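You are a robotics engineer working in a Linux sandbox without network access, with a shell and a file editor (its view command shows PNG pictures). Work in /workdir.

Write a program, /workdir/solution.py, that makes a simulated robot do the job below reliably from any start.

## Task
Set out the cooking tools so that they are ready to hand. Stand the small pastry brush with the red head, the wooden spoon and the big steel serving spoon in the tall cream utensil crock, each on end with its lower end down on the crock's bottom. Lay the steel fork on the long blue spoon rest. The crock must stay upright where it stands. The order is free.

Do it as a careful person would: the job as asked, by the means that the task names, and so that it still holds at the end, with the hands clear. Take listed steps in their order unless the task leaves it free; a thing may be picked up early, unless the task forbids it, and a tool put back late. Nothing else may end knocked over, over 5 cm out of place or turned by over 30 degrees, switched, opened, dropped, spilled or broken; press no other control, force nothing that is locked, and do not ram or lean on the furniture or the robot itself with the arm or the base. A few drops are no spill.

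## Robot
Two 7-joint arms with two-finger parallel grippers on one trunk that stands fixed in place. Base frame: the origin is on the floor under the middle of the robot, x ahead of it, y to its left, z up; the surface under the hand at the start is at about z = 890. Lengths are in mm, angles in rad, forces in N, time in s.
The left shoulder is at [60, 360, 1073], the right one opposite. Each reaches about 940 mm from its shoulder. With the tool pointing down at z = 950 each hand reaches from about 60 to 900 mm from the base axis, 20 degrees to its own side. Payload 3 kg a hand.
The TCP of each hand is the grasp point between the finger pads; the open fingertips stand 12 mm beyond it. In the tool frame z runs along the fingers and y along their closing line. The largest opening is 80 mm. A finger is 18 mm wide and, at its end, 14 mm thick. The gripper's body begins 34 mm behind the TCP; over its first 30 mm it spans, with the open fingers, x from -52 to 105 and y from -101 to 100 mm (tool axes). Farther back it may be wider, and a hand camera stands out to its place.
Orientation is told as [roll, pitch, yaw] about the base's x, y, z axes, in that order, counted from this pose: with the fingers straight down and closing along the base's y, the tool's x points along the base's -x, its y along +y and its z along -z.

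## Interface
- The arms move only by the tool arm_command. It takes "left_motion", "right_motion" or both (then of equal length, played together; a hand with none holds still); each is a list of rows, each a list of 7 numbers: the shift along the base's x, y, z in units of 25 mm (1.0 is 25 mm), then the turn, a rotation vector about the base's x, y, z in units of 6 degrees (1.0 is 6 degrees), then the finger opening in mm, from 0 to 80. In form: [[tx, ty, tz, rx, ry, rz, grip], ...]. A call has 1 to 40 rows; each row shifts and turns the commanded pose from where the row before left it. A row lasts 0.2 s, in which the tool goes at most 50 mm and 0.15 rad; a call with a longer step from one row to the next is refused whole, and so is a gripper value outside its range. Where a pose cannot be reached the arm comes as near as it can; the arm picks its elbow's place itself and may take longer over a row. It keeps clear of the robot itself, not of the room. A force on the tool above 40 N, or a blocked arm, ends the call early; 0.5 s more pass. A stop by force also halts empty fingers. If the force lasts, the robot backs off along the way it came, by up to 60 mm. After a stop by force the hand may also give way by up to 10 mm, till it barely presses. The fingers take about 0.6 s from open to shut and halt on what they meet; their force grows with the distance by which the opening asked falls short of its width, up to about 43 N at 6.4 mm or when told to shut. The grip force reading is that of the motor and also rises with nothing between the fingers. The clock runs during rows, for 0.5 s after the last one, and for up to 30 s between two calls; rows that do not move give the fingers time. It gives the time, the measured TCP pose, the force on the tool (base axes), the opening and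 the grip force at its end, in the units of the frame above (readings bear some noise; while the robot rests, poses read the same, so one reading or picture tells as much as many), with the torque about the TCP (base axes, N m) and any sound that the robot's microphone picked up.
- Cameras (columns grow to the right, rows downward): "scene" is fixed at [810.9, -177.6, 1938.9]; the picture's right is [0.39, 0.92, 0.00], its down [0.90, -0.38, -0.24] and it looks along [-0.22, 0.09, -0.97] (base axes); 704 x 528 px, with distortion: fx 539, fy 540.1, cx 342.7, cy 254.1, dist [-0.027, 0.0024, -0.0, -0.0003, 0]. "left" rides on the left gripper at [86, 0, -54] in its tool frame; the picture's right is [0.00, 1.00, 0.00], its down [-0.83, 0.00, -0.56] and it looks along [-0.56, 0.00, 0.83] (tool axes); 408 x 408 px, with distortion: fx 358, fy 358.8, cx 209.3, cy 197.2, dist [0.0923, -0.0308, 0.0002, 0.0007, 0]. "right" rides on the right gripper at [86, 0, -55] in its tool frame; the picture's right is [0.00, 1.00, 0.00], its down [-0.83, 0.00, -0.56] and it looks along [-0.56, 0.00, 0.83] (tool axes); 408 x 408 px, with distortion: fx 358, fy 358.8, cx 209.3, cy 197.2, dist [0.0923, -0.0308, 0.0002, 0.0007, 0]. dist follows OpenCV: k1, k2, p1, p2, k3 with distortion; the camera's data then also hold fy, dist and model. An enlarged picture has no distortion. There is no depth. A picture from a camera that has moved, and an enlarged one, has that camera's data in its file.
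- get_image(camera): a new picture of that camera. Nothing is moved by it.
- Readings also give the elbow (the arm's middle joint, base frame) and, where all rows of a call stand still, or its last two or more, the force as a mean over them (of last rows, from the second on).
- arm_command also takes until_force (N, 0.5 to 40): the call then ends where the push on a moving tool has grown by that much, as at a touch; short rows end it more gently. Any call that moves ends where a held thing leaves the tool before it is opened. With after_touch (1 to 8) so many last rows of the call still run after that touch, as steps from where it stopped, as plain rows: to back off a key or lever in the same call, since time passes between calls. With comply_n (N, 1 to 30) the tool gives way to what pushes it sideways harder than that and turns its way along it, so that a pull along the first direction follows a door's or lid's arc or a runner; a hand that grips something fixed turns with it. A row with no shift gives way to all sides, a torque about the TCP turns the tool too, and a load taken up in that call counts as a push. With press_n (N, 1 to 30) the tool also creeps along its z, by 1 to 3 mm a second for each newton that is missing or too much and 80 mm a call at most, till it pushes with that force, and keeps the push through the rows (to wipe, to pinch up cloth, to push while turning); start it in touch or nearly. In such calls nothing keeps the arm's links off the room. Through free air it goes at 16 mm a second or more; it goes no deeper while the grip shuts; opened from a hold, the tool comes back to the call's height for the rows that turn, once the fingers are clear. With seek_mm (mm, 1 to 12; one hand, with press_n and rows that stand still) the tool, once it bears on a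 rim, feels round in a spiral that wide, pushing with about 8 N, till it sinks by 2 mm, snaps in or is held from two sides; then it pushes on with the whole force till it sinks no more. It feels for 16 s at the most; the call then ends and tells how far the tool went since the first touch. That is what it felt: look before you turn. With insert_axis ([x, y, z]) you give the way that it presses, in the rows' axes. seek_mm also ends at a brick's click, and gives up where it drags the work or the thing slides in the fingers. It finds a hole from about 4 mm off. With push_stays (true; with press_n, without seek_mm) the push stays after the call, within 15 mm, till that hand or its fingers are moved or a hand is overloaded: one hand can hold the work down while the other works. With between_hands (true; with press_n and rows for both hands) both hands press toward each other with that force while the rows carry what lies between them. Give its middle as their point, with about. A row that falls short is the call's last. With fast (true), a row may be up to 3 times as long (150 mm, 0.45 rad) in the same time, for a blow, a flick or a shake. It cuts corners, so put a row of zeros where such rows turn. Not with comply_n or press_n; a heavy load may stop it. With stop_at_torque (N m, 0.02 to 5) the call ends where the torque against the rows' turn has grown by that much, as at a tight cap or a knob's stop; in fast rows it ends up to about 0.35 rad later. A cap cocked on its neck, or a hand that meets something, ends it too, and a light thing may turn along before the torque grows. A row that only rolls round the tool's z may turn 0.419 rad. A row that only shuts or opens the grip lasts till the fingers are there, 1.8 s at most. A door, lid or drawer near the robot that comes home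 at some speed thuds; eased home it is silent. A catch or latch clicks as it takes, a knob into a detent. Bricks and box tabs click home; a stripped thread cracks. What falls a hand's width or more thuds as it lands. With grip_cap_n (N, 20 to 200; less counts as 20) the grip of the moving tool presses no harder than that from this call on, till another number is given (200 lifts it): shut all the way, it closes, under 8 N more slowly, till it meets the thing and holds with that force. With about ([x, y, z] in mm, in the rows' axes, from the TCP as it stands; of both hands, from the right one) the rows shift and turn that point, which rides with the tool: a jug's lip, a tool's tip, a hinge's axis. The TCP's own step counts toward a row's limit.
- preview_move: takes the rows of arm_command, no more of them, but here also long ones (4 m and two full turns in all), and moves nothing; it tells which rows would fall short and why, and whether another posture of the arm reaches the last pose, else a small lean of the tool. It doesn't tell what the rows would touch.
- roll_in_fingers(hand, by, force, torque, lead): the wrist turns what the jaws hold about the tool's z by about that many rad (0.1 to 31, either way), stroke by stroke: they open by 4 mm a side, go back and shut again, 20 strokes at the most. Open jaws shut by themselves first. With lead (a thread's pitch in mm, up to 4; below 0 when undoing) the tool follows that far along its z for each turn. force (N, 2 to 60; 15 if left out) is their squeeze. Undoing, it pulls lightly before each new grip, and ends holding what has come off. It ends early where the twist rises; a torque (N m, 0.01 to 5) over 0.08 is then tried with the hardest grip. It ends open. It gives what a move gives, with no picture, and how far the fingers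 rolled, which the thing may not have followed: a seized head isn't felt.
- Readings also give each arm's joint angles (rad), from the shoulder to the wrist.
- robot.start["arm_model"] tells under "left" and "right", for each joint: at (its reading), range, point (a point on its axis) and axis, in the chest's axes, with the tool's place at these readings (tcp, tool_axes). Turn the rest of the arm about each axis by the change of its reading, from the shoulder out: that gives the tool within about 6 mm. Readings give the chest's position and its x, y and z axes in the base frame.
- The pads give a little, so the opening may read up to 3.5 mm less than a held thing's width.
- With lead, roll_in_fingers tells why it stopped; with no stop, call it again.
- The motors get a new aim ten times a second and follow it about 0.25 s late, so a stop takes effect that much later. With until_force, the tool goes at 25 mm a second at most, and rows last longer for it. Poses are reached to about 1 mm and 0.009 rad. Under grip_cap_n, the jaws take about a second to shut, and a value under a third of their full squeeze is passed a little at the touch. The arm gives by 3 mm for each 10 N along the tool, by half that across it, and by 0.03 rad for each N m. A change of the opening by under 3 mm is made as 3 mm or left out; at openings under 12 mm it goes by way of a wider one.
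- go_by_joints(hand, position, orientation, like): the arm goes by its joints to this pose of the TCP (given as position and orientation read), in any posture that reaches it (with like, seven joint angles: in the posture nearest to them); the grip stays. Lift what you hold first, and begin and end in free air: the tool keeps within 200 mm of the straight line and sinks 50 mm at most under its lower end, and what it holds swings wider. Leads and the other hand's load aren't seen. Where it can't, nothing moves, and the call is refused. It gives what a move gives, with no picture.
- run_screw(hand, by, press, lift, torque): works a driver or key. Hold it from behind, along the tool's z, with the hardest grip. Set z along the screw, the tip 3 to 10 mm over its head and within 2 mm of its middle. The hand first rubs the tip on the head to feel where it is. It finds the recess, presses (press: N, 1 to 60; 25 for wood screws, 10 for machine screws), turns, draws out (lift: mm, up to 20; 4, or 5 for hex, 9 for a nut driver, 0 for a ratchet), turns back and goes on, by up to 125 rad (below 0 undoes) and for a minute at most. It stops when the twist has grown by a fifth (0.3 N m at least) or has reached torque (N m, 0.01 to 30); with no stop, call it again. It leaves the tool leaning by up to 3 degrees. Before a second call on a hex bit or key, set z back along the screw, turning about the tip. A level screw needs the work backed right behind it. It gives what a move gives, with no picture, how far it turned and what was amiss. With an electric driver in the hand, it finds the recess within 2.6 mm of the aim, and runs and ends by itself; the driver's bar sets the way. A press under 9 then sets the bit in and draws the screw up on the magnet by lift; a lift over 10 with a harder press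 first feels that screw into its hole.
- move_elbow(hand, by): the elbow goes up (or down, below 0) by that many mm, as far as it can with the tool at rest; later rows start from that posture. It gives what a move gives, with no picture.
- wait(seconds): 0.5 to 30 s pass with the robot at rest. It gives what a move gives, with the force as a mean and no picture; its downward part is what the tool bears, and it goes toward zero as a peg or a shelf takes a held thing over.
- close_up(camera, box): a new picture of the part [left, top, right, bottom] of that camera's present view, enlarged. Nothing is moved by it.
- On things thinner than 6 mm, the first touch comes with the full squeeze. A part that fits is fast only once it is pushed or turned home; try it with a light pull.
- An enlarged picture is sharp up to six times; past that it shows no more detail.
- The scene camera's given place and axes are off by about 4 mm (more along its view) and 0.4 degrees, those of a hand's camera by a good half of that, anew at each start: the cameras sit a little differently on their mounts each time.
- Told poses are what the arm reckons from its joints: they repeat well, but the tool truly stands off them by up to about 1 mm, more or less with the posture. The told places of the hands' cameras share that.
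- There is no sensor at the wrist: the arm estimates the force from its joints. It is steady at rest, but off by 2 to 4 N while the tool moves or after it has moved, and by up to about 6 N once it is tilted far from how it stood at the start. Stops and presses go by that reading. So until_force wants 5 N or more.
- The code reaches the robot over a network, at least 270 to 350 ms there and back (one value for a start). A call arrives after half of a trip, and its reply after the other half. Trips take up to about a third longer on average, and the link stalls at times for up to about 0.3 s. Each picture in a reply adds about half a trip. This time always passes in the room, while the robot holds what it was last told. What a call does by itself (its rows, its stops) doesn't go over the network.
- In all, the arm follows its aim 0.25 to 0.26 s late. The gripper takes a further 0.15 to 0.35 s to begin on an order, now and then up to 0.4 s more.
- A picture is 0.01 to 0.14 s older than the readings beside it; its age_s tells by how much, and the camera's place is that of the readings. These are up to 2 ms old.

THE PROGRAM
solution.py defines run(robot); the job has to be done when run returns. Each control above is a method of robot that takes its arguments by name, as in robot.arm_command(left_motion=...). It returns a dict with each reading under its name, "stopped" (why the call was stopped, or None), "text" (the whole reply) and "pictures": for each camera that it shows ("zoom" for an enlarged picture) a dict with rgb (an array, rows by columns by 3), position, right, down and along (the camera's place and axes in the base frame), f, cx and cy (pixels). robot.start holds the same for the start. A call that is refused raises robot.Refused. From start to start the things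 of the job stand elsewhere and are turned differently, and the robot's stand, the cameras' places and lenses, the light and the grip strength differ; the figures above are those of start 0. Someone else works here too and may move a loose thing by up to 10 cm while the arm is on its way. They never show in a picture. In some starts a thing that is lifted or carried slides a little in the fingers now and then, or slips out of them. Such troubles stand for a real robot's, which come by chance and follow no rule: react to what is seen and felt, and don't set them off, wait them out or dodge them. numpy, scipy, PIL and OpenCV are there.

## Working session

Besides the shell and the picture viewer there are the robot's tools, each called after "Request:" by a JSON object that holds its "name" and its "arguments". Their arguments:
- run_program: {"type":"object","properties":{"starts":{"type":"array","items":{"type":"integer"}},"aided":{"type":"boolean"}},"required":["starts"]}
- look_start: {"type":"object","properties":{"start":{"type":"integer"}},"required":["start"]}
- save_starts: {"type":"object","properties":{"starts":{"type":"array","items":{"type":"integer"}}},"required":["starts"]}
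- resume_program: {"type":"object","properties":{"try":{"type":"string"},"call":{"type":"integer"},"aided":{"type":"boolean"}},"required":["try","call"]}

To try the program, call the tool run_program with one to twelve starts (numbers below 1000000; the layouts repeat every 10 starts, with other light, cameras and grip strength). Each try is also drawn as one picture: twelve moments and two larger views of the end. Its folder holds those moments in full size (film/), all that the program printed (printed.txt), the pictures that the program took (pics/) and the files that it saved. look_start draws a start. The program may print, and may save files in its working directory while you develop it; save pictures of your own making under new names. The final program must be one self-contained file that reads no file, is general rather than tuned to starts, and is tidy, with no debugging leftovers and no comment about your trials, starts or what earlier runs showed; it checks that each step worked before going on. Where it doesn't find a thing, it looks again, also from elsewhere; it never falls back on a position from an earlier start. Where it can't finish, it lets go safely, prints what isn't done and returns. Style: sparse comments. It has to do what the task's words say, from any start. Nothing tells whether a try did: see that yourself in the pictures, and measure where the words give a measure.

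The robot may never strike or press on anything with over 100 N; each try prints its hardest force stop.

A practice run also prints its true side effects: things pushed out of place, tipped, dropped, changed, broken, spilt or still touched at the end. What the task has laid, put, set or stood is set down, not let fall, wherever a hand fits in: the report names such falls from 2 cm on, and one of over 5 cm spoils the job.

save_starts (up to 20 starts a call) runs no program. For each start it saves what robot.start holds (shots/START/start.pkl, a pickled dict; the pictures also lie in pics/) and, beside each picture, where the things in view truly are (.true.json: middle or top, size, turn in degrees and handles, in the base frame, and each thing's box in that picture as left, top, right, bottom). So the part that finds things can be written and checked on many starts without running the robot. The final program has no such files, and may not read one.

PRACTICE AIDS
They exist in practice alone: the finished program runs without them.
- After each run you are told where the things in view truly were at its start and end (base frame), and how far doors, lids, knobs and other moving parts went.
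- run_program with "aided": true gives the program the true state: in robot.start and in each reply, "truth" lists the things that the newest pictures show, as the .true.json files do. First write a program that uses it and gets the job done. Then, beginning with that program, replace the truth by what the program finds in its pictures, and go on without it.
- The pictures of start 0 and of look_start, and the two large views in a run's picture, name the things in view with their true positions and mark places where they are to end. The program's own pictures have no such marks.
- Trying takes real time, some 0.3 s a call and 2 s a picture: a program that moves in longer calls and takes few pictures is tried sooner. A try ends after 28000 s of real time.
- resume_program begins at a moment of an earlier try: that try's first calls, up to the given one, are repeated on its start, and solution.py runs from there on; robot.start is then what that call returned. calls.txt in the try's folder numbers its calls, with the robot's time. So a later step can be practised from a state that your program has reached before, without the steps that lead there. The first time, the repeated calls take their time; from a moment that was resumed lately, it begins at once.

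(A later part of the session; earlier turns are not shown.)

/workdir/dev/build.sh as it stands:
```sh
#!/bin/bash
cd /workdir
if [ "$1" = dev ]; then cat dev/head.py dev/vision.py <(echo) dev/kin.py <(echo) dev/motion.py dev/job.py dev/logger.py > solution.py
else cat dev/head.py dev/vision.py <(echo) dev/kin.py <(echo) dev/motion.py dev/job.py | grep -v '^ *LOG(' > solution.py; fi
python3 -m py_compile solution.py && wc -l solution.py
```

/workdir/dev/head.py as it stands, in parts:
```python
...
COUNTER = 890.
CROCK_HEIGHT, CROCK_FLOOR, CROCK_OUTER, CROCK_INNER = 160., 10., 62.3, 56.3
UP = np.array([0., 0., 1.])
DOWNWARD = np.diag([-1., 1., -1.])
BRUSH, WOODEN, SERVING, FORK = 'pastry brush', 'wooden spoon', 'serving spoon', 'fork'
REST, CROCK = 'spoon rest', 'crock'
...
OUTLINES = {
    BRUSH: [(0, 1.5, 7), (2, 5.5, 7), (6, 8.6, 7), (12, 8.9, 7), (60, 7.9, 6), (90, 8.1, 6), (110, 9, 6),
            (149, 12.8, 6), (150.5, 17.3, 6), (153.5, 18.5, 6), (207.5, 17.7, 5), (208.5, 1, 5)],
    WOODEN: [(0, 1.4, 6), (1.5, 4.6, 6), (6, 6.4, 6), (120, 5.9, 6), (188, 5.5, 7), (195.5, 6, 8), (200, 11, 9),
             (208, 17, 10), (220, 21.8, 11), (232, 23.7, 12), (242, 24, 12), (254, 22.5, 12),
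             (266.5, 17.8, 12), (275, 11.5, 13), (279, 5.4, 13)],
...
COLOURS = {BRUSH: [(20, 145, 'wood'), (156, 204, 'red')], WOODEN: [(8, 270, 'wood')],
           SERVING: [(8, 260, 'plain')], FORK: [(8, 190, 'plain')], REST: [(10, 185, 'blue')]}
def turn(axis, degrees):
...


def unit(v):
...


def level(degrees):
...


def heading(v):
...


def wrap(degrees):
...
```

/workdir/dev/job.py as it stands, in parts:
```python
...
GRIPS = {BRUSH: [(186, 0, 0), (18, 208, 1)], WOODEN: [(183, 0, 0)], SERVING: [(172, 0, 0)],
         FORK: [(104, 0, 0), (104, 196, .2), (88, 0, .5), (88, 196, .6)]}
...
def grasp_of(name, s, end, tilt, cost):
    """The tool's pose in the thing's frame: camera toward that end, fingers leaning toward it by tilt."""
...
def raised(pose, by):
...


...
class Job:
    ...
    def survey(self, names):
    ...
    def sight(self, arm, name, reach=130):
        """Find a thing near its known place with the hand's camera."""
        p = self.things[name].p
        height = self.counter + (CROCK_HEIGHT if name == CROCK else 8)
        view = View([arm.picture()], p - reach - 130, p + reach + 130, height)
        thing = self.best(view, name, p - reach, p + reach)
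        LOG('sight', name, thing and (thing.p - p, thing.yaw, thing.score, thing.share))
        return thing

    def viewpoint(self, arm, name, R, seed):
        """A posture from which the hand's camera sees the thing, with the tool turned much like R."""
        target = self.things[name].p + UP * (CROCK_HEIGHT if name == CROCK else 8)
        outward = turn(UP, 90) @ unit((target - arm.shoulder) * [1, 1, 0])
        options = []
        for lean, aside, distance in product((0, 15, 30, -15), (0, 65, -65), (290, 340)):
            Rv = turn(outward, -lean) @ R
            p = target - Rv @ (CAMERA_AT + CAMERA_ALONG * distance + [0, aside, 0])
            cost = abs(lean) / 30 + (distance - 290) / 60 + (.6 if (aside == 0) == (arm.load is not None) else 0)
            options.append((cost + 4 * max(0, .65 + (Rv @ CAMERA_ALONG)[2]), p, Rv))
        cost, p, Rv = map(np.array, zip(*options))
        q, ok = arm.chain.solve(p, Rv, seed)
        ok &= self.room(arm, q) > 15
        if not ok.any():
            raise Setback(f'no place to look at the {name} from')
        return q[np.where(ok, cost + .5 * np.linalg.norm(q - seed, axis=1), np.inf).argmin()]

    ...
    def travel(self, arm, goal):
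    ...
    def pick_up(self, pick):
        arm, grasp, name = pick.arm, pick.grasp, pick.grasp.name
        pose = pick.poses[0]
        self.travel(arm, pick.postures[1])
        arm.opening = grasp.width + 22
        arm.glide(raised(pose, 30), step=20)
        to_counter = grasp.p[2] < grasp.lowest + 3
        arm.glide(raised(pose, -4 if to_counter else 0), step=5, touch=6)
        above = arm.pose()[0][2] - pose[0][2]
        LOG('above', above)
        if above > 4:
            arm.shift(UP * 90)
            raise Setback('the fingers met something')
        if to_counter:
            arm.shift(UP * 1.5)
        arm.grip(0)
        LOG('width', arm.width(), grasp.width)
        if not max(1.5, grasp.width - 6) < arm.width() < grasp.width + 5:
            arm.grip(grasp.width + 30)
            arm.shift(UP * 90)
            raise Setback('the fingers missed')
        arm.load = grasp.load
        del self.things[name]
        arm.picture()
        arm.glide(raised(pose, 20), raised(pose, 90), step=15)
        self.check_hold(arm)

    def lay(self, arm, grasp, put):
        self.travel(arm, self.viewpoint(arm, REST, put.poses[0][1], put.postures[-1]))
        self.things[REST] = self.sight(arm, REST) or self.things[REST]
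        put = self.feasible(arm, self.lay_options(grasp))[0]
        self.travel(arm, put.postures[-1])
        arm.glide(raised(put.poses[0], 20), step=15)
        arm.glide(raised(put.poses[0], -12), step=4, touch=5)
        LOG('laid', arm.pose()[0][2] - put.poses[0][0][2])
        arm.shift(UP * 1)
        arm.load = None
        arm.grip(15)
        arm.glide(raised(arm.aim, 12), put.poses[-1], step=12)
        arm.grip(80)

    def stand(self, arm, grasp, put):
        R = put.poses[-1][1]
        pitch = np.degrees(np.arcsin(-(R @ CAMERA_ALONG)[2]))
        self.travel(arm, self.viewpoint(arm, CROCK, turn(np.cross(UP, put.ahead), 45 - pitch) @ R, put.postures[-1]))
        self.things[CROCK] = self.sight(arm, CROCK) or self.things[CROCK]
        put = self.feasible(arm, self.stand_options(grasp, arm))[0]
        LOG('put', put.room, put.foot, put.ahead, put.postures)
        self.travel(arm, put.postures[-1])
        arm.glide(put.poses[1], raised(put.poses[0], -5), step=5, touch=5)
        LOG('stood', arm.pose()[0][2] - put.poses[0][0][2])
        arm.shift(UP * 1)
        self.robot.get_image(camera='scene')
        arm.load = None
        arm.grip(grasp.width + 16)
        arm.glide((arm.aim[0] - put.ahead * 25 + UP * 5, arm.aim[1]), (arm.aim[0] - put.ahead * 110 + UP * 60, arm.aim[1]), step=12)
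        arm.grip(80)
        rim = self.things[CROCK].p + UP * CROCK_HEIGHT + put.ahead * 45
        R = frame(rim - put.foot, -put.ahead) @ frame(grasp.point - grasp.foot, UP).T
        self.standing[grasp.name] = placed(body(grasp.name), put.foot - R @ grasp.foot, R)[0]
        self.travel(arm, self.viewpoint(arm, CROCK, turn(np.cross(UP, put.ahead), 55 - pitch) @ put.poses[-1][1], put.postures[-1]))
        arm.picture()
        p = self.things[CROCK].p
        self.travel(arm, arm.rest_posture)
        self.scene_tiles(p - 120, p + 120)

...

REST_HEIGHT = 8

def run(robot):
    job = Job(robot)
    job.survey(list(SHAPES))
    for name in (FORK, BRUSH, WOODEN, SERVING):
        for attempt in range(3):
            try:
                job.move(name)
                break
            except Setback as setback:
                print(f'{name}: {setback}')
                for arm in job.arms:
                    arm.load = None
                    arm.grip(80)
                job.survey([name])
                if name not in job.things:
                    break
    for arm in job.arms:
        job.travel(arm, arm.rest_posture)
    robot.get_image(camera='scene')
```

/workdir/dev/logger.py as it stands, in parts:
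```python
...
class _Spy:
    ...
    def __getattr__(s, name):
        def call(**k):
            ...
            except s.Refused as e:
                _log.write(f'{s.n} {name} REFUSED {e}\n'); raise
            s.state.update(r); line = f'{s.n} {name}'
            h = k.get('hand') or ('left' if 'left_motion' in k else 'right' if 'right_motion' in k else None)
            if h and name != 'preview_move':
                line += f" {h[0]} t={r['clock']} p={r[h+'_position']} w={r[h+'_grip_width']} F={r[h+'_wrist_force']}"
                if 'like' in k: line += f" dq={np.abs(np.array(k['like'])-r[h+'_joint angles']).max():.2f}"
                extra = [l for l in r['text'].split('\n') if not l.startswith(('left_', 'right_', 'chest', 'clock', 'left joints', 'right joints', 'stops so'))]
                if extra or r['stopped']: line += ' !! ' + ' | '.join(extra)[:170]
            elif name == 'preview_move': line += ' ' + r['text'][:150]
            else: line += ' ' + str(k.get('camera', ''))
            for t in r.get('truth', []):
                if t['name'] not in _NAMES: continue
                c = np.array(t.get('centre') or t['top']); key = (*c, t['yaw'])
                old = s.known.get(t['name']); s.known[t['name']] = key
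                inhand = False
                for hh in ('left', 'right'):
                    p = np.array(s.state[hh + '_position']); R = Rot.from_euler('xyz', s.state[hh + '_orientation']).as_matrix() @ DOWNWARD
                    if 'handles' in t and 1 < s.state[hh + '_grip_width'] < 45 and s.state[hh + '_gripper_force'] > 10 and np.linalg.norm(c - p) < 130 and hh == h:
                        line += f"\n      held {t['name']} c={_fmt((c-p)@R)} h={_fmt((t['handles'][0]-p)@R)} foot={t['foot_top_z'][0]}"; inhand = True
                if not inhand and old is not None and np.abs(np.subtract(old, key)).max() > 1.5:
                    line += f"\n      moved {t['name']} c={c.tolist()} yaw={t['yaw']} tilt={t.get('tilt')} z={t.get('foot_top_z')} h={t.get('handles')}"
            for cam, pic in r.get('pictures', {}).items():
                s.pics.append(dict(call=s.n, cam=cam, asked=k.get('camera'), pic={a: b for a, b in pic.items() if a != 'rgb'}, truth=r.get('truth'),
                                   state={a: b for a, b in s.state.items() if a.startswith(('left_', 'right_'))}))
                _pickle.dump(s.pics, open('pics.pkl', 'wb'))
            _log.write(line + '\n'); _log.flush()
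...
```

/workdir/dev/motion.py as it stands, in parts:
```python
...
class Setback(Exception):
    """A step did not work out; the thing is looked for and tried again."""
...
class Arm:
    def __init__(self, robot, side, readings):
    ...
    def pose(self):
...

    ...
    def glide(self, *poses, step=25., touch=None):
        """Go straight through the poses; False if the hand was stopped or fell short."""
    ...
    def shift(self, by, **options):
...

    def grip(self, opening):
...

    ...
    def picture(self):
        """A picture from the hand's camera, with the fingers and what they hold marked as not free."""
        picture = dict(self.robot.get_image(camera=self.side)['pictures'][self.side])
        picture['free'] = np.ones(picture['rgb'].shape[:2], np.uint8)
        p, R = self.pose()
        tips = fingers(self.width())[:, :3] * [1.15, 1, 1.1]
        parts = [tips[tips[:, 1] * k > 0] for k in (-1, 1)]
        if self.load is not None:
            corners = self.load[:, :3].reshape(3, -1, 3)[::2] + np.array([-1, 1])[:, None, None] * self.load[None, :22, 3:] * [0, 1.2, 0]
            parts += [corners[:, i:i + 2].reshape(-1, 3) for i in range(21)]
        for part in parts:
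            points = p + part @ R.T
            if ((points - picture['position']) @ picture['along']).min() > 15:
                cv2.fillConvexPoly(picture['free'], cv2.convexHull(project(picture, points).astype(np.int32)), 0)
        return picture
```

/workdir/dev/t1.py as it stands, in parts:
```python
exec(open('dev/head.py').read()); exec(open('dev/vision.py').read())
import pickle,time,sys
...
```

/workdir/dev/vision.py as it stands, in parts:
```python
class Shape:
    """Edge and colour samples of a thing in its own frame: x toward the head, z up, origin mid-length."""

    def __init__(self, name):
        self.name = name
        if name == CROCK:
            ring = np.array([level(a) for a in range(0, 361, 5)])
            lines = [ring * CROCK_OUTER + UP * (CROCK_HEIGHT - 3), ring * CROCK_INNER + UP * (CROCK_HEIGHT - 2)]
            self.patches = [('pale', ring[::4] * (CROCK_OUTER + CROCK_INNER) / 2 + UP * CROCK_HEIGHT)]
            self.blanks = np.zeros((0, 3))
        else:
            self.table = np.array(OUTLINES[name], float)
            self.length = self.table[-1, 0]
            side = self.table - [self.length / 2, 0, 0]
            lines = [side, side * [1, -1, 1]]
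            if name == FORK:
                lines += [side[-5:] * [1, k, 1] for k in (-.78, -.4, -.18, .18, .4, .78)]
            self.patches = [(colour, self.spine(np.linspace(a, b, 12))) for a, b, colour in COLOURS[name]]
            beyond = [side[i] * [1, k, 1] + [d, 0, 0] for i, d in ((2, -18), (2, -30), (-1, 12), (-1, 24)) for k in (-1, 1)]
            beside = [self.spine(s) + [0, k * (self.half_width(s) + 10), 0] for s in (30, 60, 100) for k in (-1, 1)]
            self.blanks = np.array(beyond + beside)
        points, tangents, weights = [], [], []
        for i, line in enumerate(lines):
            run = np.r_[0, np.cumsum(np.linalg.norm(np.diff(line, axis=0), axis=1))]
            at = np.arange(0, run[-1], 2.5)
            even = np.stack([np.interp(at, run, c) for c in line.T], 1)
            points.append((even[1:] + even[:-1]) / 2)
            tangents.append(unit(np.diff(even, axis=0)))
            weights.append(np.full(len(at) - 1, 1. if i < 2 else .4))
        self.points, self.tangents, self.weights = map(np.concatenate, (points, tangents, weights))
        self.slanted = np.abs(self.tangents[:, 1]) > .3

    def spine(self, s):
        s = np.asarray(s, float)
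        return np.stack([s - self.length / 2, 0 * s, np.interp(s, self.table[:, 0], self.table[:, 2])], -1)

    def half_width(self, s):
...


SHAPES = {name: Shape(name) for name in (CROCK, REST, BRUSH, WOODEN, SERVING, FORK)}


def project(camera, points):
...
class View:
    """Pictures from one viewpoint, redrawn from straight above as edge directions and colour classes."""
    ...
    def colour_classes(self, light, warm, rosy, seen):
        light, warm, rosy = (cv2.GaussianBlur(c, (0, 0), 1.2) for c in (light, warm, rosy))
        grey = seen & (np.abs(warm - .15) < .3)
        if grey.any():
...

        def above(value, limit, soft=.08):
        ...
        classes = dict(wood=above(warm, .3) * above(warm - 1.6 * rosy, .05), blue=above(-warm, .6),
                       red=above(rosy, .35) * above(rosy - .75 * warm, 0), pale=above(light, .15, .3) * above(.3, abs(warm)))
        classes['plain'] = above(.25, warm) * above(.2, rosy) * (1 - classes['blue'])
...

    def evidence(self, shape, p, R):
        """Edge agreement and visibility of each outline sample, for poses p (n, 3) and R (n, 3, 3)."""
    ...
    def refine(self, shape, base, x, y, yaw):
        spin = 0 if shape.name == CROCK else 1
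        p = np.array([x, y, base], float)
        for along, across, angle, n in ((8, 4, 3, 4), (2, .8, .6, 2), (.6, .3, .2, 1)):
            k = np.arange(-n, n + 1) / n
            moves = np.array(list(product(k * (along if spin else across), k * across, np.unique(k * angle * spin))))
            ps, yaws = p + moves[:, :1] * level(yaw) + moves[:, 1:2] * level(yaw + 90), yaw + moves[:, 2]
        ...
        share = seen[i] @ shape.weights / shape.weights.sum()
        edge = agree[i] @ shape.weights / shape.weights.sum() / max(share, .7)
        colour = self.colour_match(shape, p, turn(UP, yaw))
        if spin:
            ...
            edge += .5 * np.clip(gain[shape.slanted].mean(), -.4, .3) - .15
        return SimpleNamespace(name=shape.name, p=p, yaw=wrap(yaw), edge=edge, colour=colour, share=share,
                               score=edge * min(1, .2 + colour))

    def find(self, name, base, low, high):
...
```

View /tmp/sheet.png

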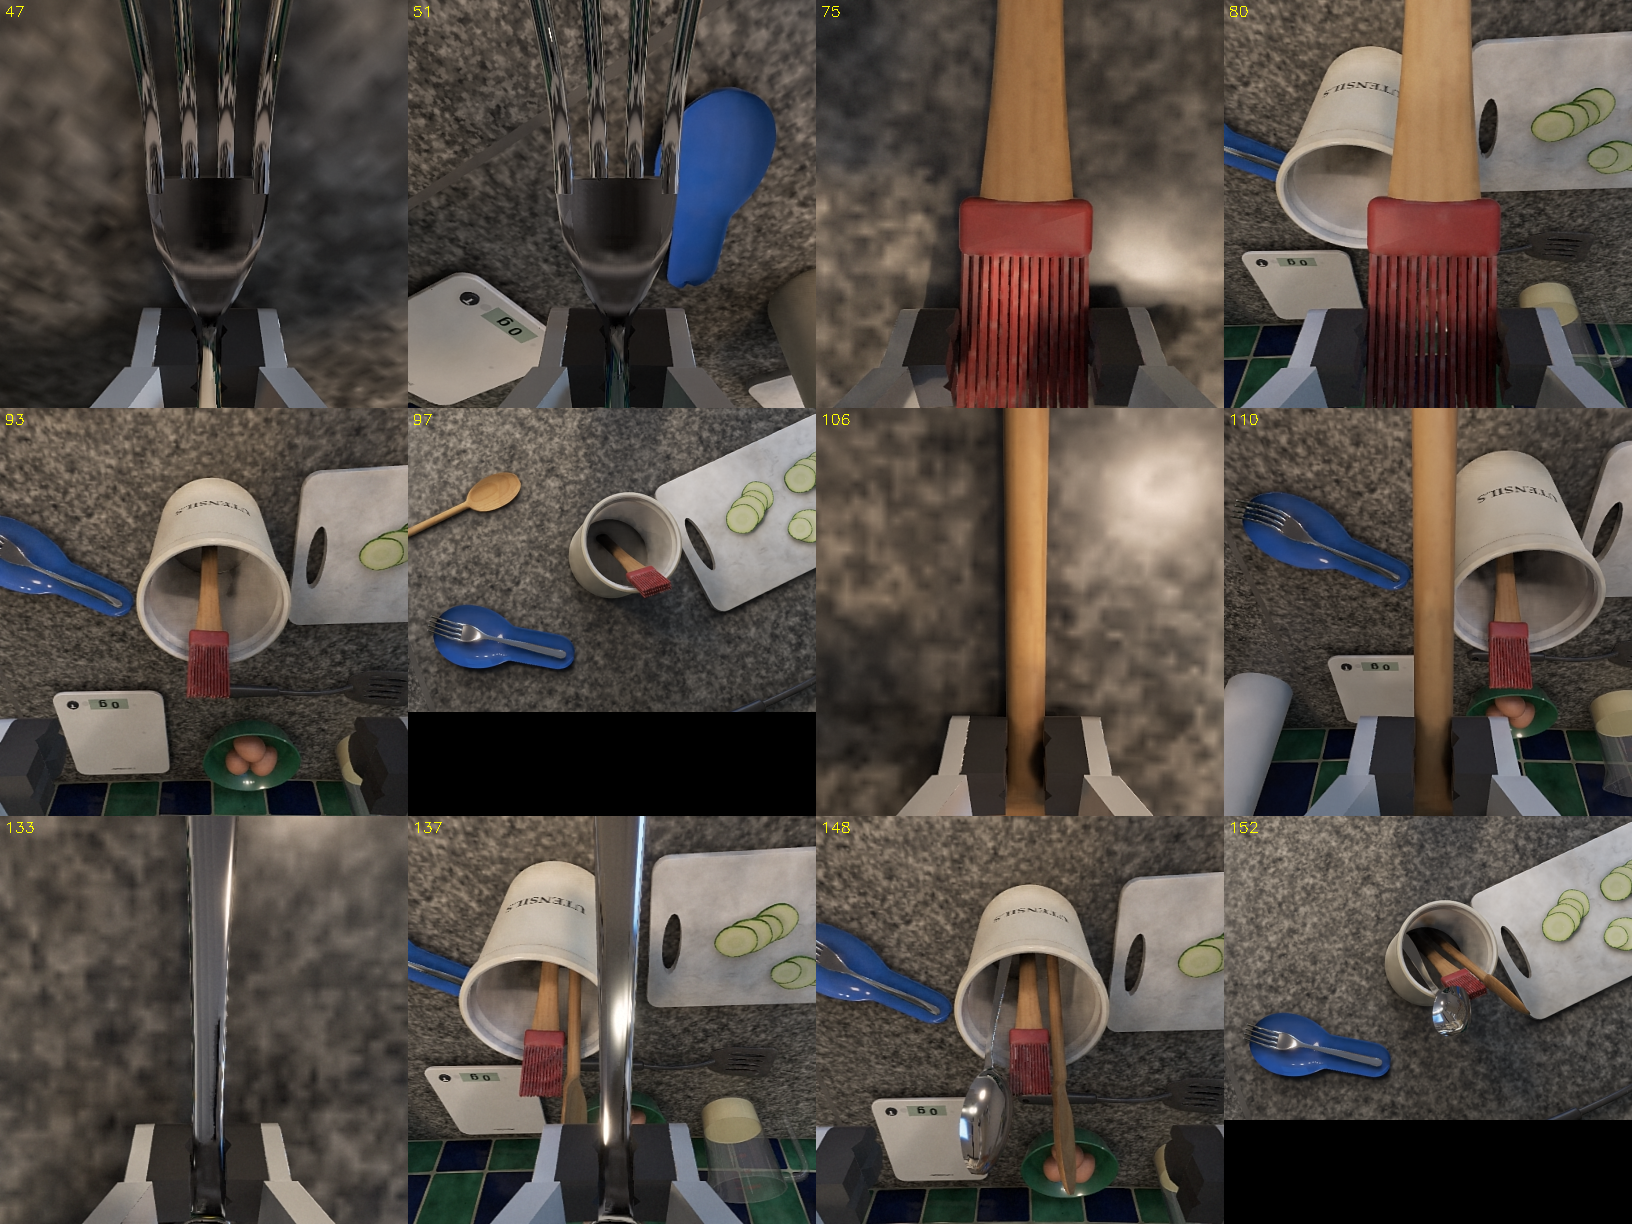

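```bash
cd /workdir && cat > dev/load.py <<'E'
import pickle,glob,json,sys,time
exec(''.join(open(f'/workdir/dev/{f}.py').read()+'\n' for f in ('head','vision','kin','motion','job')))
LOG=lambda *a:None
np.set_printoptions(precision=1,suppress=True,linewidth=200)
def pics(d):
    P=pickle.load(open(f'{d}/pics.pkl','rb')); F=[f for f in sorted(glob.glob(f'{d}/pics/*.png'),key=lambda f:int(f.split('/')[-1].split('_')[0])) if '/000_' not in f]
    assert len(P)==len(F),(len(P),len(F))
    for p,f in zip(P,F):
        p['file']=f; p['n']=int(f.split('/')[-1].split('_')[0]); p['pic']['rgb']=np.ascontiguousarray(cv2.imread(f)[...,::-1])
    return {p['n']:p for p in P}
def truth(p,name):
    return next((t for t in p['truth'] or [] if t['name']==name),None)
def fake_arm(p,load=None):
    a=Arm.__new__(Arm); a.side=p['cam']; a.readings=p['state']; a.load=load
    a.robot=SimpleNamespace(get_image=lambda camera:{'pictures':{camera:p['pic']}}); return a
E
cat > dev/t4.py <<'E'
exec(open('dev/load.py').read())
P=pics('runs/006_start0'); ims=[]
for n,name,g in ((51,REST,grasp_of(FORK,104,196,0,0)),(80,CROCK,grasp_of(BRUSH,186,0,30,0)),(93,CROCK,None),(110,CROCK,grasp_of(WOODEN,183,0,30,0)),(137,CROCK,grasp_of(SERVING,172,0,30,0)),(148,CROCK,None),(148,REST,None),(93,REST,None)):
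    pic=fake_arm(P[n],g and g.load).picture(); t=truth(P[n],name); p=np.array([*(t.get('centre') or t['top'])[:2],890.])
    v=View([pic],p-260,p+260,890+(160 if name==CROCK else 8)); f=v.find(name,890,p-130,p+130)
    print(n,name,[(np.round(x.p-p)[:2],round(x.score,2),round(x.edge,2),round(x.colour,2),round(x.share,2)) for x in f[:3]])
    im=(v.rgb*(0.4+0.6*v.seen[...,None])).astype(np.uint8); x=f[0]
    for u in project(v.camera,x.p+SHAPES[name].points@turn(UP,x.yaw).T)[::2]: cv2.circle(im,(int(u[0]),int(u[1])),1,(0,255,0),-1)
    ims.append(cv2.resize(im,(400,400),interpolation=cv2.INTER_AREA))
cv2.imwrite('/tmp/sheet.png',np.vstack([np.hstack(ims[:4]),np.hstack(ims[4:])])[...,::-1])
E
python3 dev/t4.py | sed 's/np.float[0-9]*//g; s/array//g'
```

```text
51 spoon rest [(([-3., -6.]), (0.5), (0.5), (0.96), (0.96)), (([ 14., -18.]), (0.41), (0.48), (0.65), (0.71)), (([ 7., -9.]), (0.38), (0.38), (0.83), (0.75))]
80 crock [(([ 4., -6.]), (0.41), (0.41), (0.85), (0.57)), (([125., -72.]), (0.18), (0.22), (0.62), (0.62)), (([-66.,  41.]), (0.15), (0.17), (0.68), (0.57))]
93 crock [(([ 6., -2.]), (0.23), (0.31), (0.53), (1.0)), (([-75., -93.]), (0.16), (0.21), (0.55), (0.82)), (([  44., -113.]), (0.12), (0.19), (0.41), (1.0))]
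110 crock [(([6., 5.]), (0.18), (0.33), (0.35), (0.86)), (([-83., -73.]), (0.1), (0.14), (0.54), (0.78)), (([-80., -97.]), (0.08), (0.11), (0.49), (0.75))]
137 crock [(([ 2., -5.]), (0.27), (0.31), (0.69), (0.76)), (([132., -78.]), (0.11), (0.14), (0.6), (0.9)), (([ 21., -77.]), (0.11), (0.17), (0.43), (0.7))]
148 crock [(([ 2., -2.]), (0.27), (0.28), (0.76), (1.0)), (([-76., -93.]), (0.17), (0.22), (0.57), (0.81)), (([  44., -114.]), (0.12), (0.2), (0.39), (1.0))]
148 spoon rest [(([-9., 14.]), (0.43), (0.43), (0.93), (0.85)), (([ 0., -1.]), (0.43), (0.73), (0.38), (0.79)), (([ 0., -1.]), (0.36), (0.41), (0.67), (0.79))]
93 spoon rest [(([-9., 14.]), (0.43), (0.43), (0.88), (0.84)), (([ 1., -0.]), (0.42), (0.74), (0.37), (0.78)), (([ 29., -10.]), (0.34), (0.4), (0.65), (0.78))]
```

View /tmp/sheet.png

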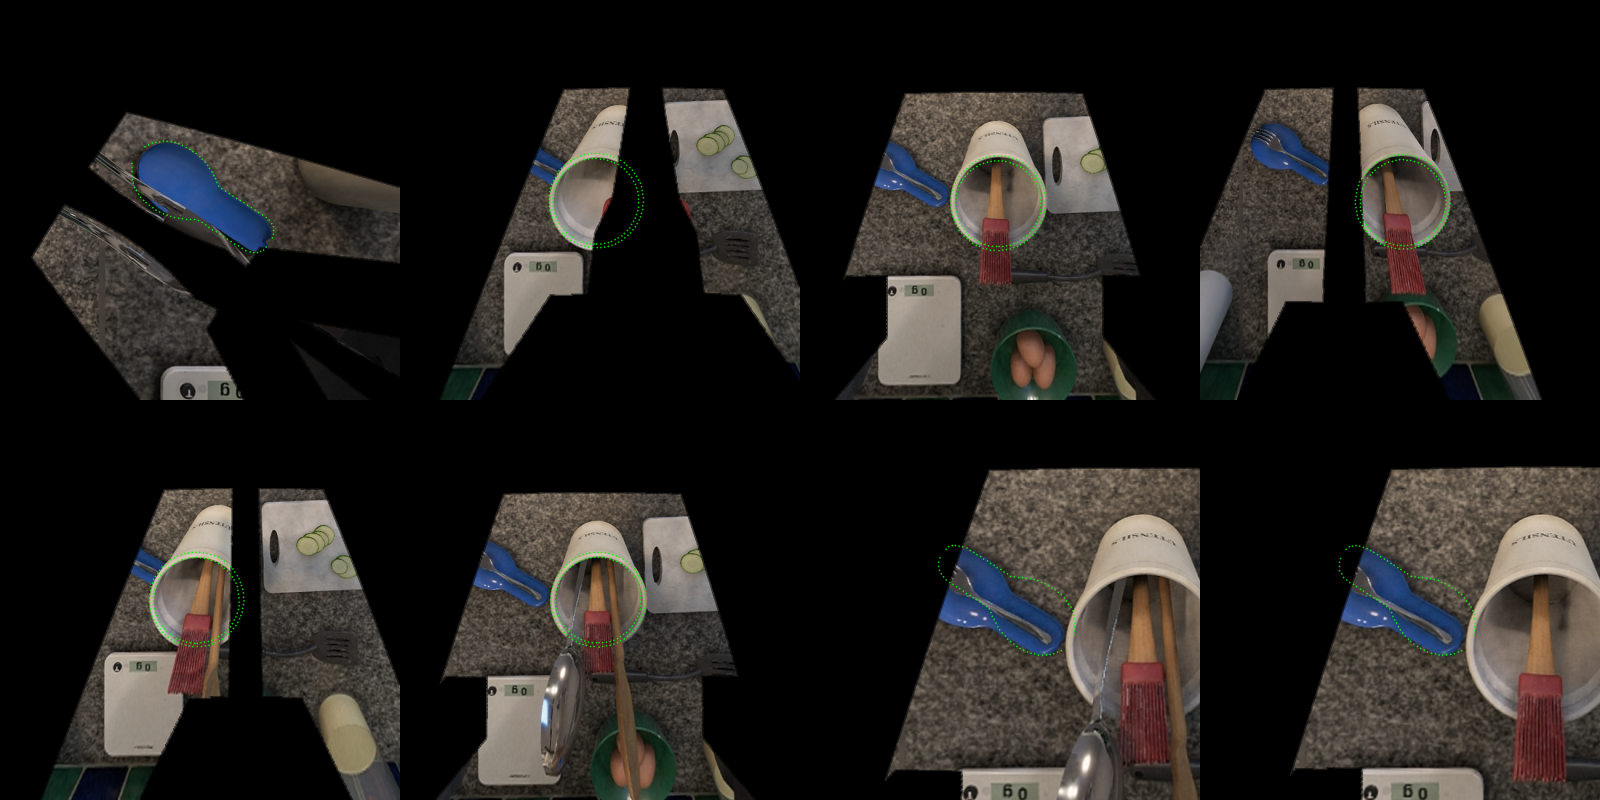

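```bash
cd /workdir && cat > dev/t5.py <<'E'
exec(open('dev/load.py').read())
P=pics('runs/006_start0'); print(truth(P[93],CROCK)); print(truth(P[93],REST)); print(truth(P[93],BRUSH))
import os
for s in range(20):
    T=json.load(open(f'shots/{s}/pics/000_scene.true.json'))['things']
    print(s,[(t['name'][:4],t['size']) for t in T if t['name'] in (CROCK,REST)],end='; ')
ims=[]
for n in (93,148,110,80):
    pic=P[n]['pic']; im=cv2.resize(pic['rgb'],None,fx=3,fy=3,interpolation=cv2.INTER_CUBIC)
    for r,z,c in ((62.3,157,(0,255,0)),(56.3,158,(255,0,0)),(60,0,(0,0,255))):
        for u in project(pic,np.array([[770,40,890+z]+level(a)*r for a in range(0,360,4)])): cv2.circle(im,(int(u[0]*3+1),int(u[1]*3+1)),1,c,-1)
    u=project(pic,[770,40,1010.])*3; x,y=int(u[0])-330,int(u[1])-330; x=max(0,min(x,1224-660)); y=max(y,0); ims.append(im[y:y+680,x:x+660])
cv2.imwrite('/tmp/sheet.png',np.hstack(ims[:2])[...,::-1])
E
python3 dev/t5.py
```

```text
{'name': 'crock', 'top': [770.0, 40.0, 900.0], 'size': [80.0, 80.0], 'yaw': -90.0}
{'name': 'spoon rest', 'centre': [821.0, -148.0, 904.0], 'size': [198.0, 85.0, 28.0], 'yaw': -123.0, 'tilt': 0, 'foot_top_z': [890.0, 918.0]}
{'name': 'pastry brush', 'centre': [787.0, 37.0, 993.0], 'size': [206.0, 36.0, 11.0], 'yaw': -2.0, 'tilt': 62, 'foot_top_z': [899.0, 1088.0], 'handles': [[769.0, 37.0, 959.0]]}
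0 [('croc', [80.0, 80.0]), ('spoo', [198.0, 85.0, 28.0])]; 1 [('spoo', [198.0, 85.0, 28.0])]; 2 [('spoo', [198.0, 85.0, 28.0])]; 3 [('croc', [80.0, 80.0]), ('spoo', [198.0, 85.0, 28.0])]; 4 [('spoo', [198.0, 85.0, 28.0])]; 5 [('croc', [80.0, 80.0]), ('spoo', [198.0, 85.0, 28.0])]; 6 [('croc', [80.0, 80.0]), ('spoo', [198.0, 85.0, 28.0])]; 7 [('croc', [80.0, 80.0]), ('spoo', [198.0, 85.0, 28.0])]; 8 [('croc', [80.0, 80.0]), ('spoo', [198.0, 85.0, 28.0])]; 9 [('croc', [80.0, 80.0]), ('spoo', [198.0, 85.0, 28.0])]; 10 [('croc', [80.0, 80.0]), ('spoo', [198.0, 85.0, 28.0])]; 11 [('croc', [80.0, 80.0]), ('spoo', [198.0, 85.0, 28.0])]; 12 [('spoo', [198.0, 85.0, 28.0])]; 13 [('croc', [80.0, 80.0]), ('spoo', [198.0, 85.0, 28.0])]; 14 [('spoo', [198.0, 85.0, 28.0])]; 15 [('croc', [80.0, 80.0]), ('spoo', [198.0, 85.0, 28.0])]; 16 [('spoo', [198.0, 85.0, 28.0])]; 17 [('croc', [80.0, 80.0]), ('spoo', [198.0, 85.0, 28.0])]; 18 [('croc', [80.0, 80.0]), ('spoo', [198.0, 85.0, 28.0])]; 19 [('croc', [80.0, 80.0]), ('spoo', [198.0, 85.0, 28.0])]; 
```

View /tmp/sheet.png

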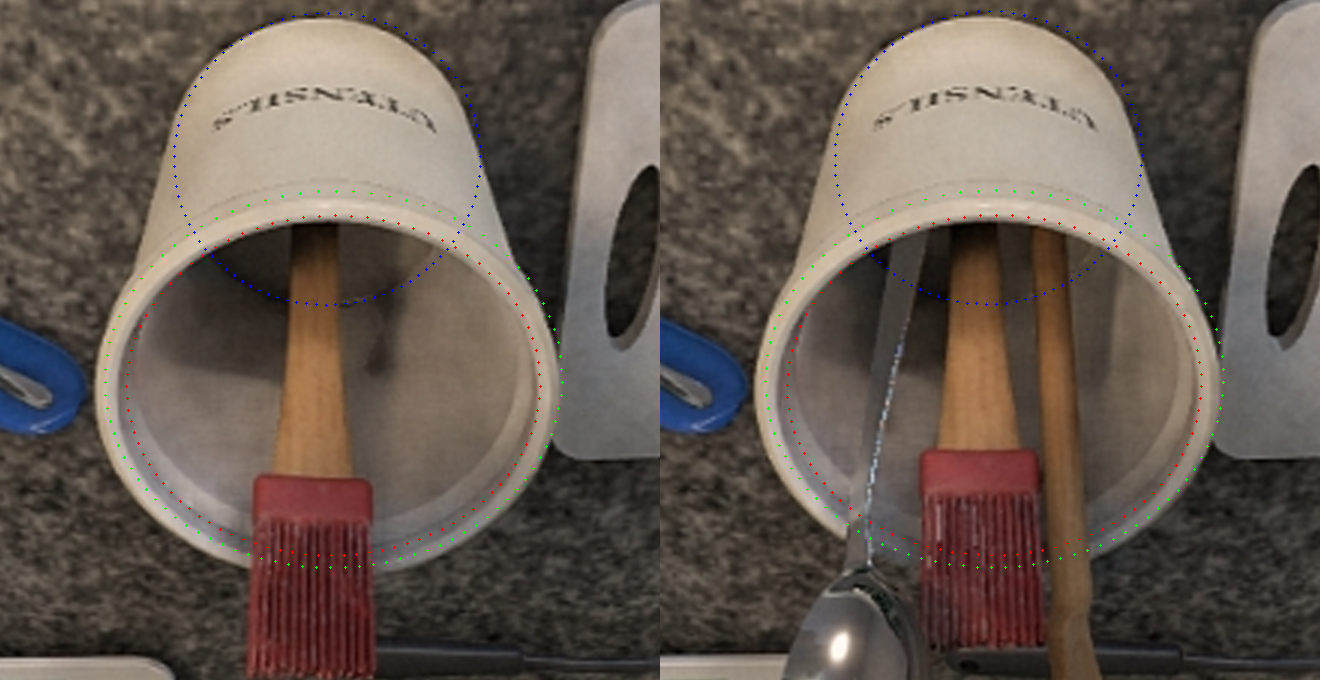

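```bash
cd /workdir && cat > dev/t6.py <<'E'
exec(open('dev/load.py').read())
from scipy.optimize import minimize
P=pics('runs/006_start0'); p0=np.array([770,40,890.]); V=[]
for n,g in ((80,grasp_of(BRUSH,186,0,30,0)),(93,None),(99+23,None),(110,grasp_of(WOODEN,183,0,30,0)),(137,grasp_of(SERVING,172,0,30,0)),(148,None)):
    pic=fake_arm(P[n],g and g.load).picture(); V.append(View([pic],p0-200,p0+200,1050))
for n in (97,125,152): V.append(View([P[n]['pic']],p0-200,p0+200,1050))
def lines(eye,Rc,zc,r,Rw,Rb,zb):
    ring=np.array([level(a) for a in np.arange(0,360,2.5)]); c=ring*Rc+UP*zc; t=np.cross(UP,ring); nrm=unit(np.cross(t,eye-c)); nrm*=np.sign((nrm*ring).sum(1)+1e-9)[:,None]
    front=((eye-c)*ring).sum(1)>20
    nrm=unit(np.cross(t,eye-c))
    out=[((c+r*nrm)[~front],t[~front]),((c-r*nrm)[front],t[front]),((c-r*nrm)[~front],t[~front]),((c+r*nrm)[front],t[front]),((ring*Rb+UP*zb)[front],t[front])]
    d=np.hypot(*eye[:2]); a=np.degrees(np.arccos(min(1,Rw/d))); z=np.arange(15,140,2.5)
    w=np.vstack([level(heading(eye)+k*a)*Rw+UP*z[:,None] for k in(-1,1)]); out.append((w,np.tile(UP,(len(w),1))))
    return out
def sc(v,p,par):
    r=[]
    for pts,t in lines(v.camera['position']-p,*par):
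        a,s=v.evidence(SimpleNamespace(points=pts,tangents=t),p[None],np.eye(3)[None]); r.append((a.sum(),s.sum()))
    return np.array(r)
W=np.array([1,1,.3,.3,.6,.6])
par=np.array([59.3,157.5,3.2,60,58,2]); off=[np.zeros(3)]*6+[np.array([-3,-10,0.])]*3
def best(v,o,par):
    for st in (3,1,.4):
        c=[o+[i*st,j*st,0] for i in range(-2,3) for j in range(-2,3)]; o=max(c,key=lambda o:sc(v,p0+o,par)[:,0]@W)
    return o
for it in range(4):
    off=[best(v,o,par) for v,o in zip(V,off)]
    for k in range(6):
        c=[par+np.eye(6)[k]*d for d in np.arange(-2,2.1,.4)*(.5 if k==2 else 1)]; par=max(c,key=lambda q:sum(sc(v,p0+o,q)[:,0]@W for v,o in zip(V,off)))
    print(par)
np.set_printoptions(precision=2)
for v,o in zip(V,off): r=sc(v,p0+o,par); print(o[:2],r[:,0]/(r[:,1]+1e-3))
E
python3 dev/t6.py
```

```text
[ 59.7 158.3   3.   60.4  59.6   0.8]
[ 59.7 158.7   2.8  60.4  59.6  -0. ]
[ 59.7 159.1   2.6  60.4  59.6  -0. ]
[ 59.7 159.5   2.6  60.4  59.6  -0. ]
[ 2.4 -4. ] [0.9  0.88 0.43 0.22 0.91 0.87]
[ 1.4 -2. ] [0.62 0.79 0.27 0.22 0.89 0.84]
[0.  1.6] [0.53 0.75 0.17 0.16 0.88 0.88]
[-0.4  3. ] [0.52 0.8  0.12 0.12 0.88 0.84]
[ 2.  -3.6] [0.5  0.85 0.14 0.24 0.91 0.87]
[ 1.2 -2. ] [0.5  0.84 0.23 0.24 0.88 0.83]
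[-4.4 -6.2] [0.67 0.73 0.53 0.72 0.86 0.65]
[-4.4 -6. ] [0.56 0.77 0.51 0.73 0.86 0.64]
[-4.6 -6.2] [0.54 0.6  0.48 0.55 0.79 0.3 ]
```

```bash
cd /workdir && python3 - <<'E'
import re
s=open('dev/head.py').read()
s=s.replace("160., 10., 62.3, 56.3","162., 10., 62.5, 55.")
open('dev/head.py','w').write(s)
s=open('dev/vision.py').read()
a=s.index("    def __init__(self, name):"); b=s.index("    def spine(")
s=s[:a]+'''    def __init__(self, name):
        self.name, self.table = name, np.array(OUTLINES[name], float)
        self.length = self.table[-1, 0]
        side = self.table - [self.length / 2, 0, 0]
        lines = [side, side * [1, -1, 1]]
        if name == FORK:
            lines += [side[-5:] * [1, k, 1] for k in (-.78, -.4, -.18, .18, .4, .78)]
        self.patches = [(colour, self.spine(np.linspace(a, b, 12))) for a, b, colour in COLOURS[name]]
        beyond = [side[i] * [1, k, 1] + [d, 0, 0] for i, d in ((2, -18), (2, -30), (-1, 12), (-1, 24)) for k in (-1, 1)]
        beside = [self.spine(s) + [0, k * (self.half_width(s) + 10), 0] for s in (30, 60, 100) for k in (-1, 1)]
        self.blanks = np.array(beyond + beside)
        points, tangents, weights = [], [], []
        for i, line in enumerate(lines):
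            run = np.r_[0, np.cumsum(np.linalg.norm(np.diff(line, axis=0), axis=1))]
            at = np.arange(0, run[-1], 2.5)
            even = np.stack([np.interp(at, run, c) for c in line.T], 1)
            points.append((even[1:] + even[:-1]) / 2)
            tangents.append(unit(np.diff(even, axis=0)))
            weights.append(np.full(len(at) - 1, 1. if i < 2 else .4))
        self.points, self.tangents, self.weights = map(np.concatenate, (points, tangents, weights))
        self.slanted = np.abs(self.tangents[:, 1]) > .3

'''+s[b:]
s=s.replace('''SHAPES = {name: Shape(name) for name in (CROCK, REST, BRUSH, WOODEN, SERVING, FORK)}
''','''def crock_shape(eye=None):
    """The crock's rim, and its wall's silhouette as seen from eye (told from the middle of its base)."""
    ring = np.array([level(a) for a in np.arange(0, 360, 2.5)])
    bead, around = ring * (CROCK_OUTER - 2.8) + UP * (CROCK_HEIGHT - 3), np.cross(UP, ring)
    out = ring if eye is None else unit(np.cross(around, eye - bead))
    parts = [(bead + 2.7 * out, around, np.ones(len(ring))), (bead - 2.7 * out, around, np.ones(len(ring)))]
    if eye is not None:
        near = ((eye - bead) * ring).sum(1) > 20
        parts[0][2][near], parts[1][2][~near] = .3, .3
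        parts.append((ring[near] * 59.6, around[near], np.full(near.sum(), .6)))
        spread = np.degrees(np.arccos(min(1, 60.3 / np.hypot(*eye[:2]))))
        for k in (-1, 1) if spread > 20 else ():
            wall = level(heading(eye) + k * spread) * 60.3 + np.outer(np.arange(15, 140, 5), UP)
            parts.append((wall, np.tile(UP, (len(wall), 1)), np.full(len(wall), .6)))
    points, tangents, weights = map(np.concatenate, zip(*parts))
    return SimpleNamespace(name=CROCK, points=points, tangents=tangents, weights=weights, blanks=np.zeros((0, 3)),
                           patches=[('pale', bead[::8] + UP * 2)])


SHAPES = {CROCK: crock_shape(), **{name: Shape(name) for name in (REST, BRUSH, WOODEN, SERVING, FORK)}}
''')
s=s.replace('''        p = np.array([x, y, base], float)
        for along''','''        p = np.array([x, y, base], float)
        if not spin:
            shape = crock_shape(self.camera['position'] - p)
        for along''')
s=s.replace("pale=above(light, .15, .3) * above(.3, abs(warm))","pale=above(light, .05, .3) * above(.35, abs(warm))")
open('dev/vision.py','w').write(s)
s=open('dev/motion.py').read()
s=s.replace('''            corners = self.load[:, :3].reshape(3, -1, 3)[::2] + np.array([-1, 1])[:, None, None] * self.load[None, :22, 3:] * [0, 1.2, 0]
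''','''            spine, widest = self.load[22:44], np.abs(self.load[:22, 1:2] - self.load[22:44, 1:2]) + self.load[:22, 3:]
            corners = np.array([spine[:, :3] + (widest + 1.5) * [0, k, 0] for k in (-1, 1)])
''')
open('dev/motion.py','w').write(s)
E
python3 dev/t4.py | sed 's/np.float[0-9]*//g; s/array//g' | head -6; cat dev/t1.py
```

```text
51 spoon rest [(([-2., -5.]), (0.71), (0.71), (0.92), (0.66)), (([ 6., -7.]), (0.42), (0.42), (0.93), (0.51)), (([14., 11.]), (0.35), (0.35), (0.79), (0.62))]
80 crock [(([ 3., -4.]), (0.59), (0.59), (0.95), (0.54)), (([123., -70.]), (0.19), (0.23), (0.61), (0.63)), (([-72., 114.]), (0.17), (0.17), (0.83), (0.51))]
93 crock [(([ 1., -2.]), (0.65), (0.65), (0.87), (1.0)), (([-27.,   8.]), (0.13), (0.13), (0.82), (1.0)), (([-75., -86.]), (0.11), (0.15), (0.56), (0.8))]
110 crock [(([-0.,  3.]), (0.58), (0.58), (0.84), (0.76)), (([-88., -78.]), (0.11), (0.13), (0.67), (0.66)), (([-82., -92.]), (0.09), (0.12), (0.58), (0.67))]
137 crock [(([ 2., -4.]), (0.56), (0.58), (0.76), (0.69)), (([129., -78.]), (0.15), (0.17), (0.64), (0.91)), (([-72., 120.]), (0.14), (0.14), (0.83), (0.59))]
148 crock [(([ 1., -2.]), (0.6), (0.6), (0.82), (1.0)), (([-79., -89.]), (0.18), (0.18), (0.76), (0.73)), (([-46.,   2.]), (0.08), (0.1), (0.62), (1.0))]
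exec(open('dev/head.py').read()); exec(open('dev/vision.py').read())
import pickle,time,sys
CR={0:(770,40),1:(884,-9),2:(880,-10),3:(807,45),4:(808,18),5:(770,90),6:(720,-10),7:(837,-53),8:(825,-43),9:(790,95)}
for s in [0,1,2,3,4,5,6,7,8,9,11,14]:
    d=pickle.load(open(f'runs/005_start{s}/survey.pkl','rb')); T={t['name']:t for t in d['truth']}
    t0=time.time(); v=View(d['pics'],(230,-500),(1130,700),898); o=f'{s:2d}'
    for n in SHAPES:
        f=v.find(n,890,(280,-430),(980,620)); b=f[0]
        c,yaw=(CR[s%10],0) if n==CROCK else (T[n]['centre'][:2],T[n]['yaw'])
        other=[g.score for g in f if np.linalg.norm(g.p-b.p)>25 or abs(wrap(g.yaw-b.yaw))>20]
        o+=f' |{n[:4]} {b.p[0]-c[0]:3.0f},{b.p[1]-c[1]:3.0f},{wrap(b.yaw-yaw):2.0f} {b.edge:.2f} {b.colour:.1f} /{max(other+[0]):.2f}'
    print(o,f'{time.time()-t0:.0f}s')
```

```bash
cd /workdir && python3 - <<'E'
s=open('dev/vision.py').read()
s=s.replace('''        edge = agree[i] @ shape.weights / shape.weights.sum() / max(share, .7)
''','''        fit = agree[i] @ shape.weights / shape.weights.sum() / max(share, .1)
        edge = fit * min(1, share / .7)
''').replace("edge=edge, colour=colour, share=share,","edge=edge, colour=colour, share=share, fit=fit,")
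open('dev/vision.py','w').write(s)
s=open('dev/job.py').read()
s=s.replace("product((0, 15, 30, -15), (0, 65, -65), (290, 340))","product((0, 15, 30, -15), (0, 65, -65) if arm.load is None else (105, -105), (300, 350))")
s=s.replace("cost = abs(lean) / 30 + (distance - 290) / 60 + (.6 if (aside == 0) == (arm.load is not None) else 0)","cost = abs(lean) / 30 + abs(aside) / 100 + abs(distance - (300 if arm.load is None else 350)) / 60")
s=s.replace('''        arm.glide(raised(pose, 30), step=20)
''','''        arm.glide(raised(pose, 35), step=20)
        thing = self.things[name]
        near = View([arm.picture()], thing.p - 180, thing.p + 180, self.counter + 8).refine(SHAPES[name], self.counter, *thing.p[:2], thing.yaw)
        LOG('near', near.p - thing.p, wrap(near.yaw - thing.yaw), near.fit, near.share, near.colour)
        if near.fit < .35:
            arm.shift(UP * 55)
            raise Setback('it has moved')
''')
s=s.replace('''        arm.picture()
        arm.glide(raised(pose, 20), raised(pose, 90), step=15)
''','''        LOG(arm.picture() and 'pic')
        arm.glide(raised(pose, 20), raised(pose, 90), step=15)
        LOG(arm.picture() and 'pic')
''')
s=s.replace('''        arm.glide(raised(put.poses[0], 20), step=15)
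        arm.glide(raised(put.poses[0], -12), step=4, touch=5)
        LOG('laid', arm.pose()[0][2] - put.poses[0][0][2])
        arm.shift(UP * 1)
''','''        arm.glide(raised(put.poses[0], 25), step=15)
        LOG(arm.picture() and 'pic')
        arm.glide(put.poses[0], step=2.5, touch=5)
        LOG('laid', arm.pose()[0][2] - put.poses[0][0][2])
''')
s=s.replace("REST_HEIGHT = 8","REST_HEIGHT = 13")
s=s.replace('''        arm.glide(raised(arm.aim, 12), put.poses[-1], step=12)
        arm.grip(80)
''','''        arm.glide(raised(arm.aim, 12), put.poses[-1], step=12)
        arm.grip(80)
        self.travel(arm, self.viewpoint(arm, REST, put.poses[0][1], put.postures[-1]))
        arm.picture()
''')
s=s.replace('''        arm.glide(put.poses[1], raised(put.poses[0], -5), step=5, touch=5)
''','''        LOG(arm.picture() and 'pic')
        middle = (put.poses[1][0] * .6 + put.poses[2][0] * .4, Rot.from_matrix([put.poses[1][1], put.poses[2][1]]).mean([.6, .4]).as_matrix())
        arm.glide(middle, step=5, touch=5)
        LOG(arm.picture() and 'pic')
        arm.glide(put.poses[1], raised(put.poses[0], -5), step=4, touch=5)
''')
s=s.replace('''        self.robot.get_image(camera='scene')
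        arm.load = None
''','''        LOG(arm.picture() and 'pic')
        arm.load = None
''')
s=s.replace('''    job.survey(list(SHAPES))
''','''    job.survey(list(SHAPES))
    for name in (CROCK, REST):
        before = job.things[name].p
        arm = min(job.arms, key=lambda arm: np.linalg.norm(arm.shoulder - before))
        job.travel(job.arms[arm is job.arms[0]], job.arms[arm is job.arms[0]].rest_posture)
        job.travel(arm, job.viewpoint(arm, name, turn(UP, heading(before - arm.shoulder)) @ DOWNWARD, arm.rest_posture))
        job.things[name] = job.sight(arm, name) or job.things[name]
    job.scene_error = before - job.things[REST].p
    for name in GRIPS:
        if name in job.things:
            job.things[name].p -= job.scene_error
''')
s=s.replace("                print(f'{name}: {setback}')","                LOG(f'SETBACK {name}: {setback}')")
open('dev/job.py','w').write(s)
s=open('dev/logger.py').read()
s=s.replace("np.linalg.norm(c - p) < 130 and hh == h:","np.linalg.norm(c - p) < 130 and hh == h and abs(((c - p) @ R)[1]) < 12:")
s=s.replace("line += ' !! ' + ' | '.join(extra)[:170]","line += ' !! ' + ' | '.join(extra).replace('the force on the tool changed by as much as was asked; the commanded pose now lies on the row', 'TOUCH#').split('#')[0][:170]")
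open('dev/logger.py','w').write(s)
E
python3 dev/t1.py | cut -c1-36; dev/build.sh dev
```

```text
 0 |croc  -5, -6, 0 0.79 1.0 /0.22 |
 1 |croc  -2, -2, 0 0.65 1.0 /0.23 |
 2 |croc  -3, -5, 0 0.68 1.0 /0.20 |
 3 |croc   1, -4, 0 0.82 1.0 /0.17 |
 4 |croc -12,  5, 0 0.78 1.0 /0.27 |
 5 |croc   0, -1, 0 0.85 1.0 /0.15 |
 6 |croc  -6, -3, 0 0.81 1.0 /0.14 |
 7 |croc   2,  2, 0 0.80 1.0 /0.20 |
 8 |croc   1,  2, 0 0.81 1.0 /0.24 |
 9 |croc  -2, -5, 0 0.80 1.0 /0.22 |
11 |croc -11,  3, 0 0.84 1.0 /0.22 |
14 |croc   8, -1, 0 0.80 1.0 /0.21 |
934 solution.py
```

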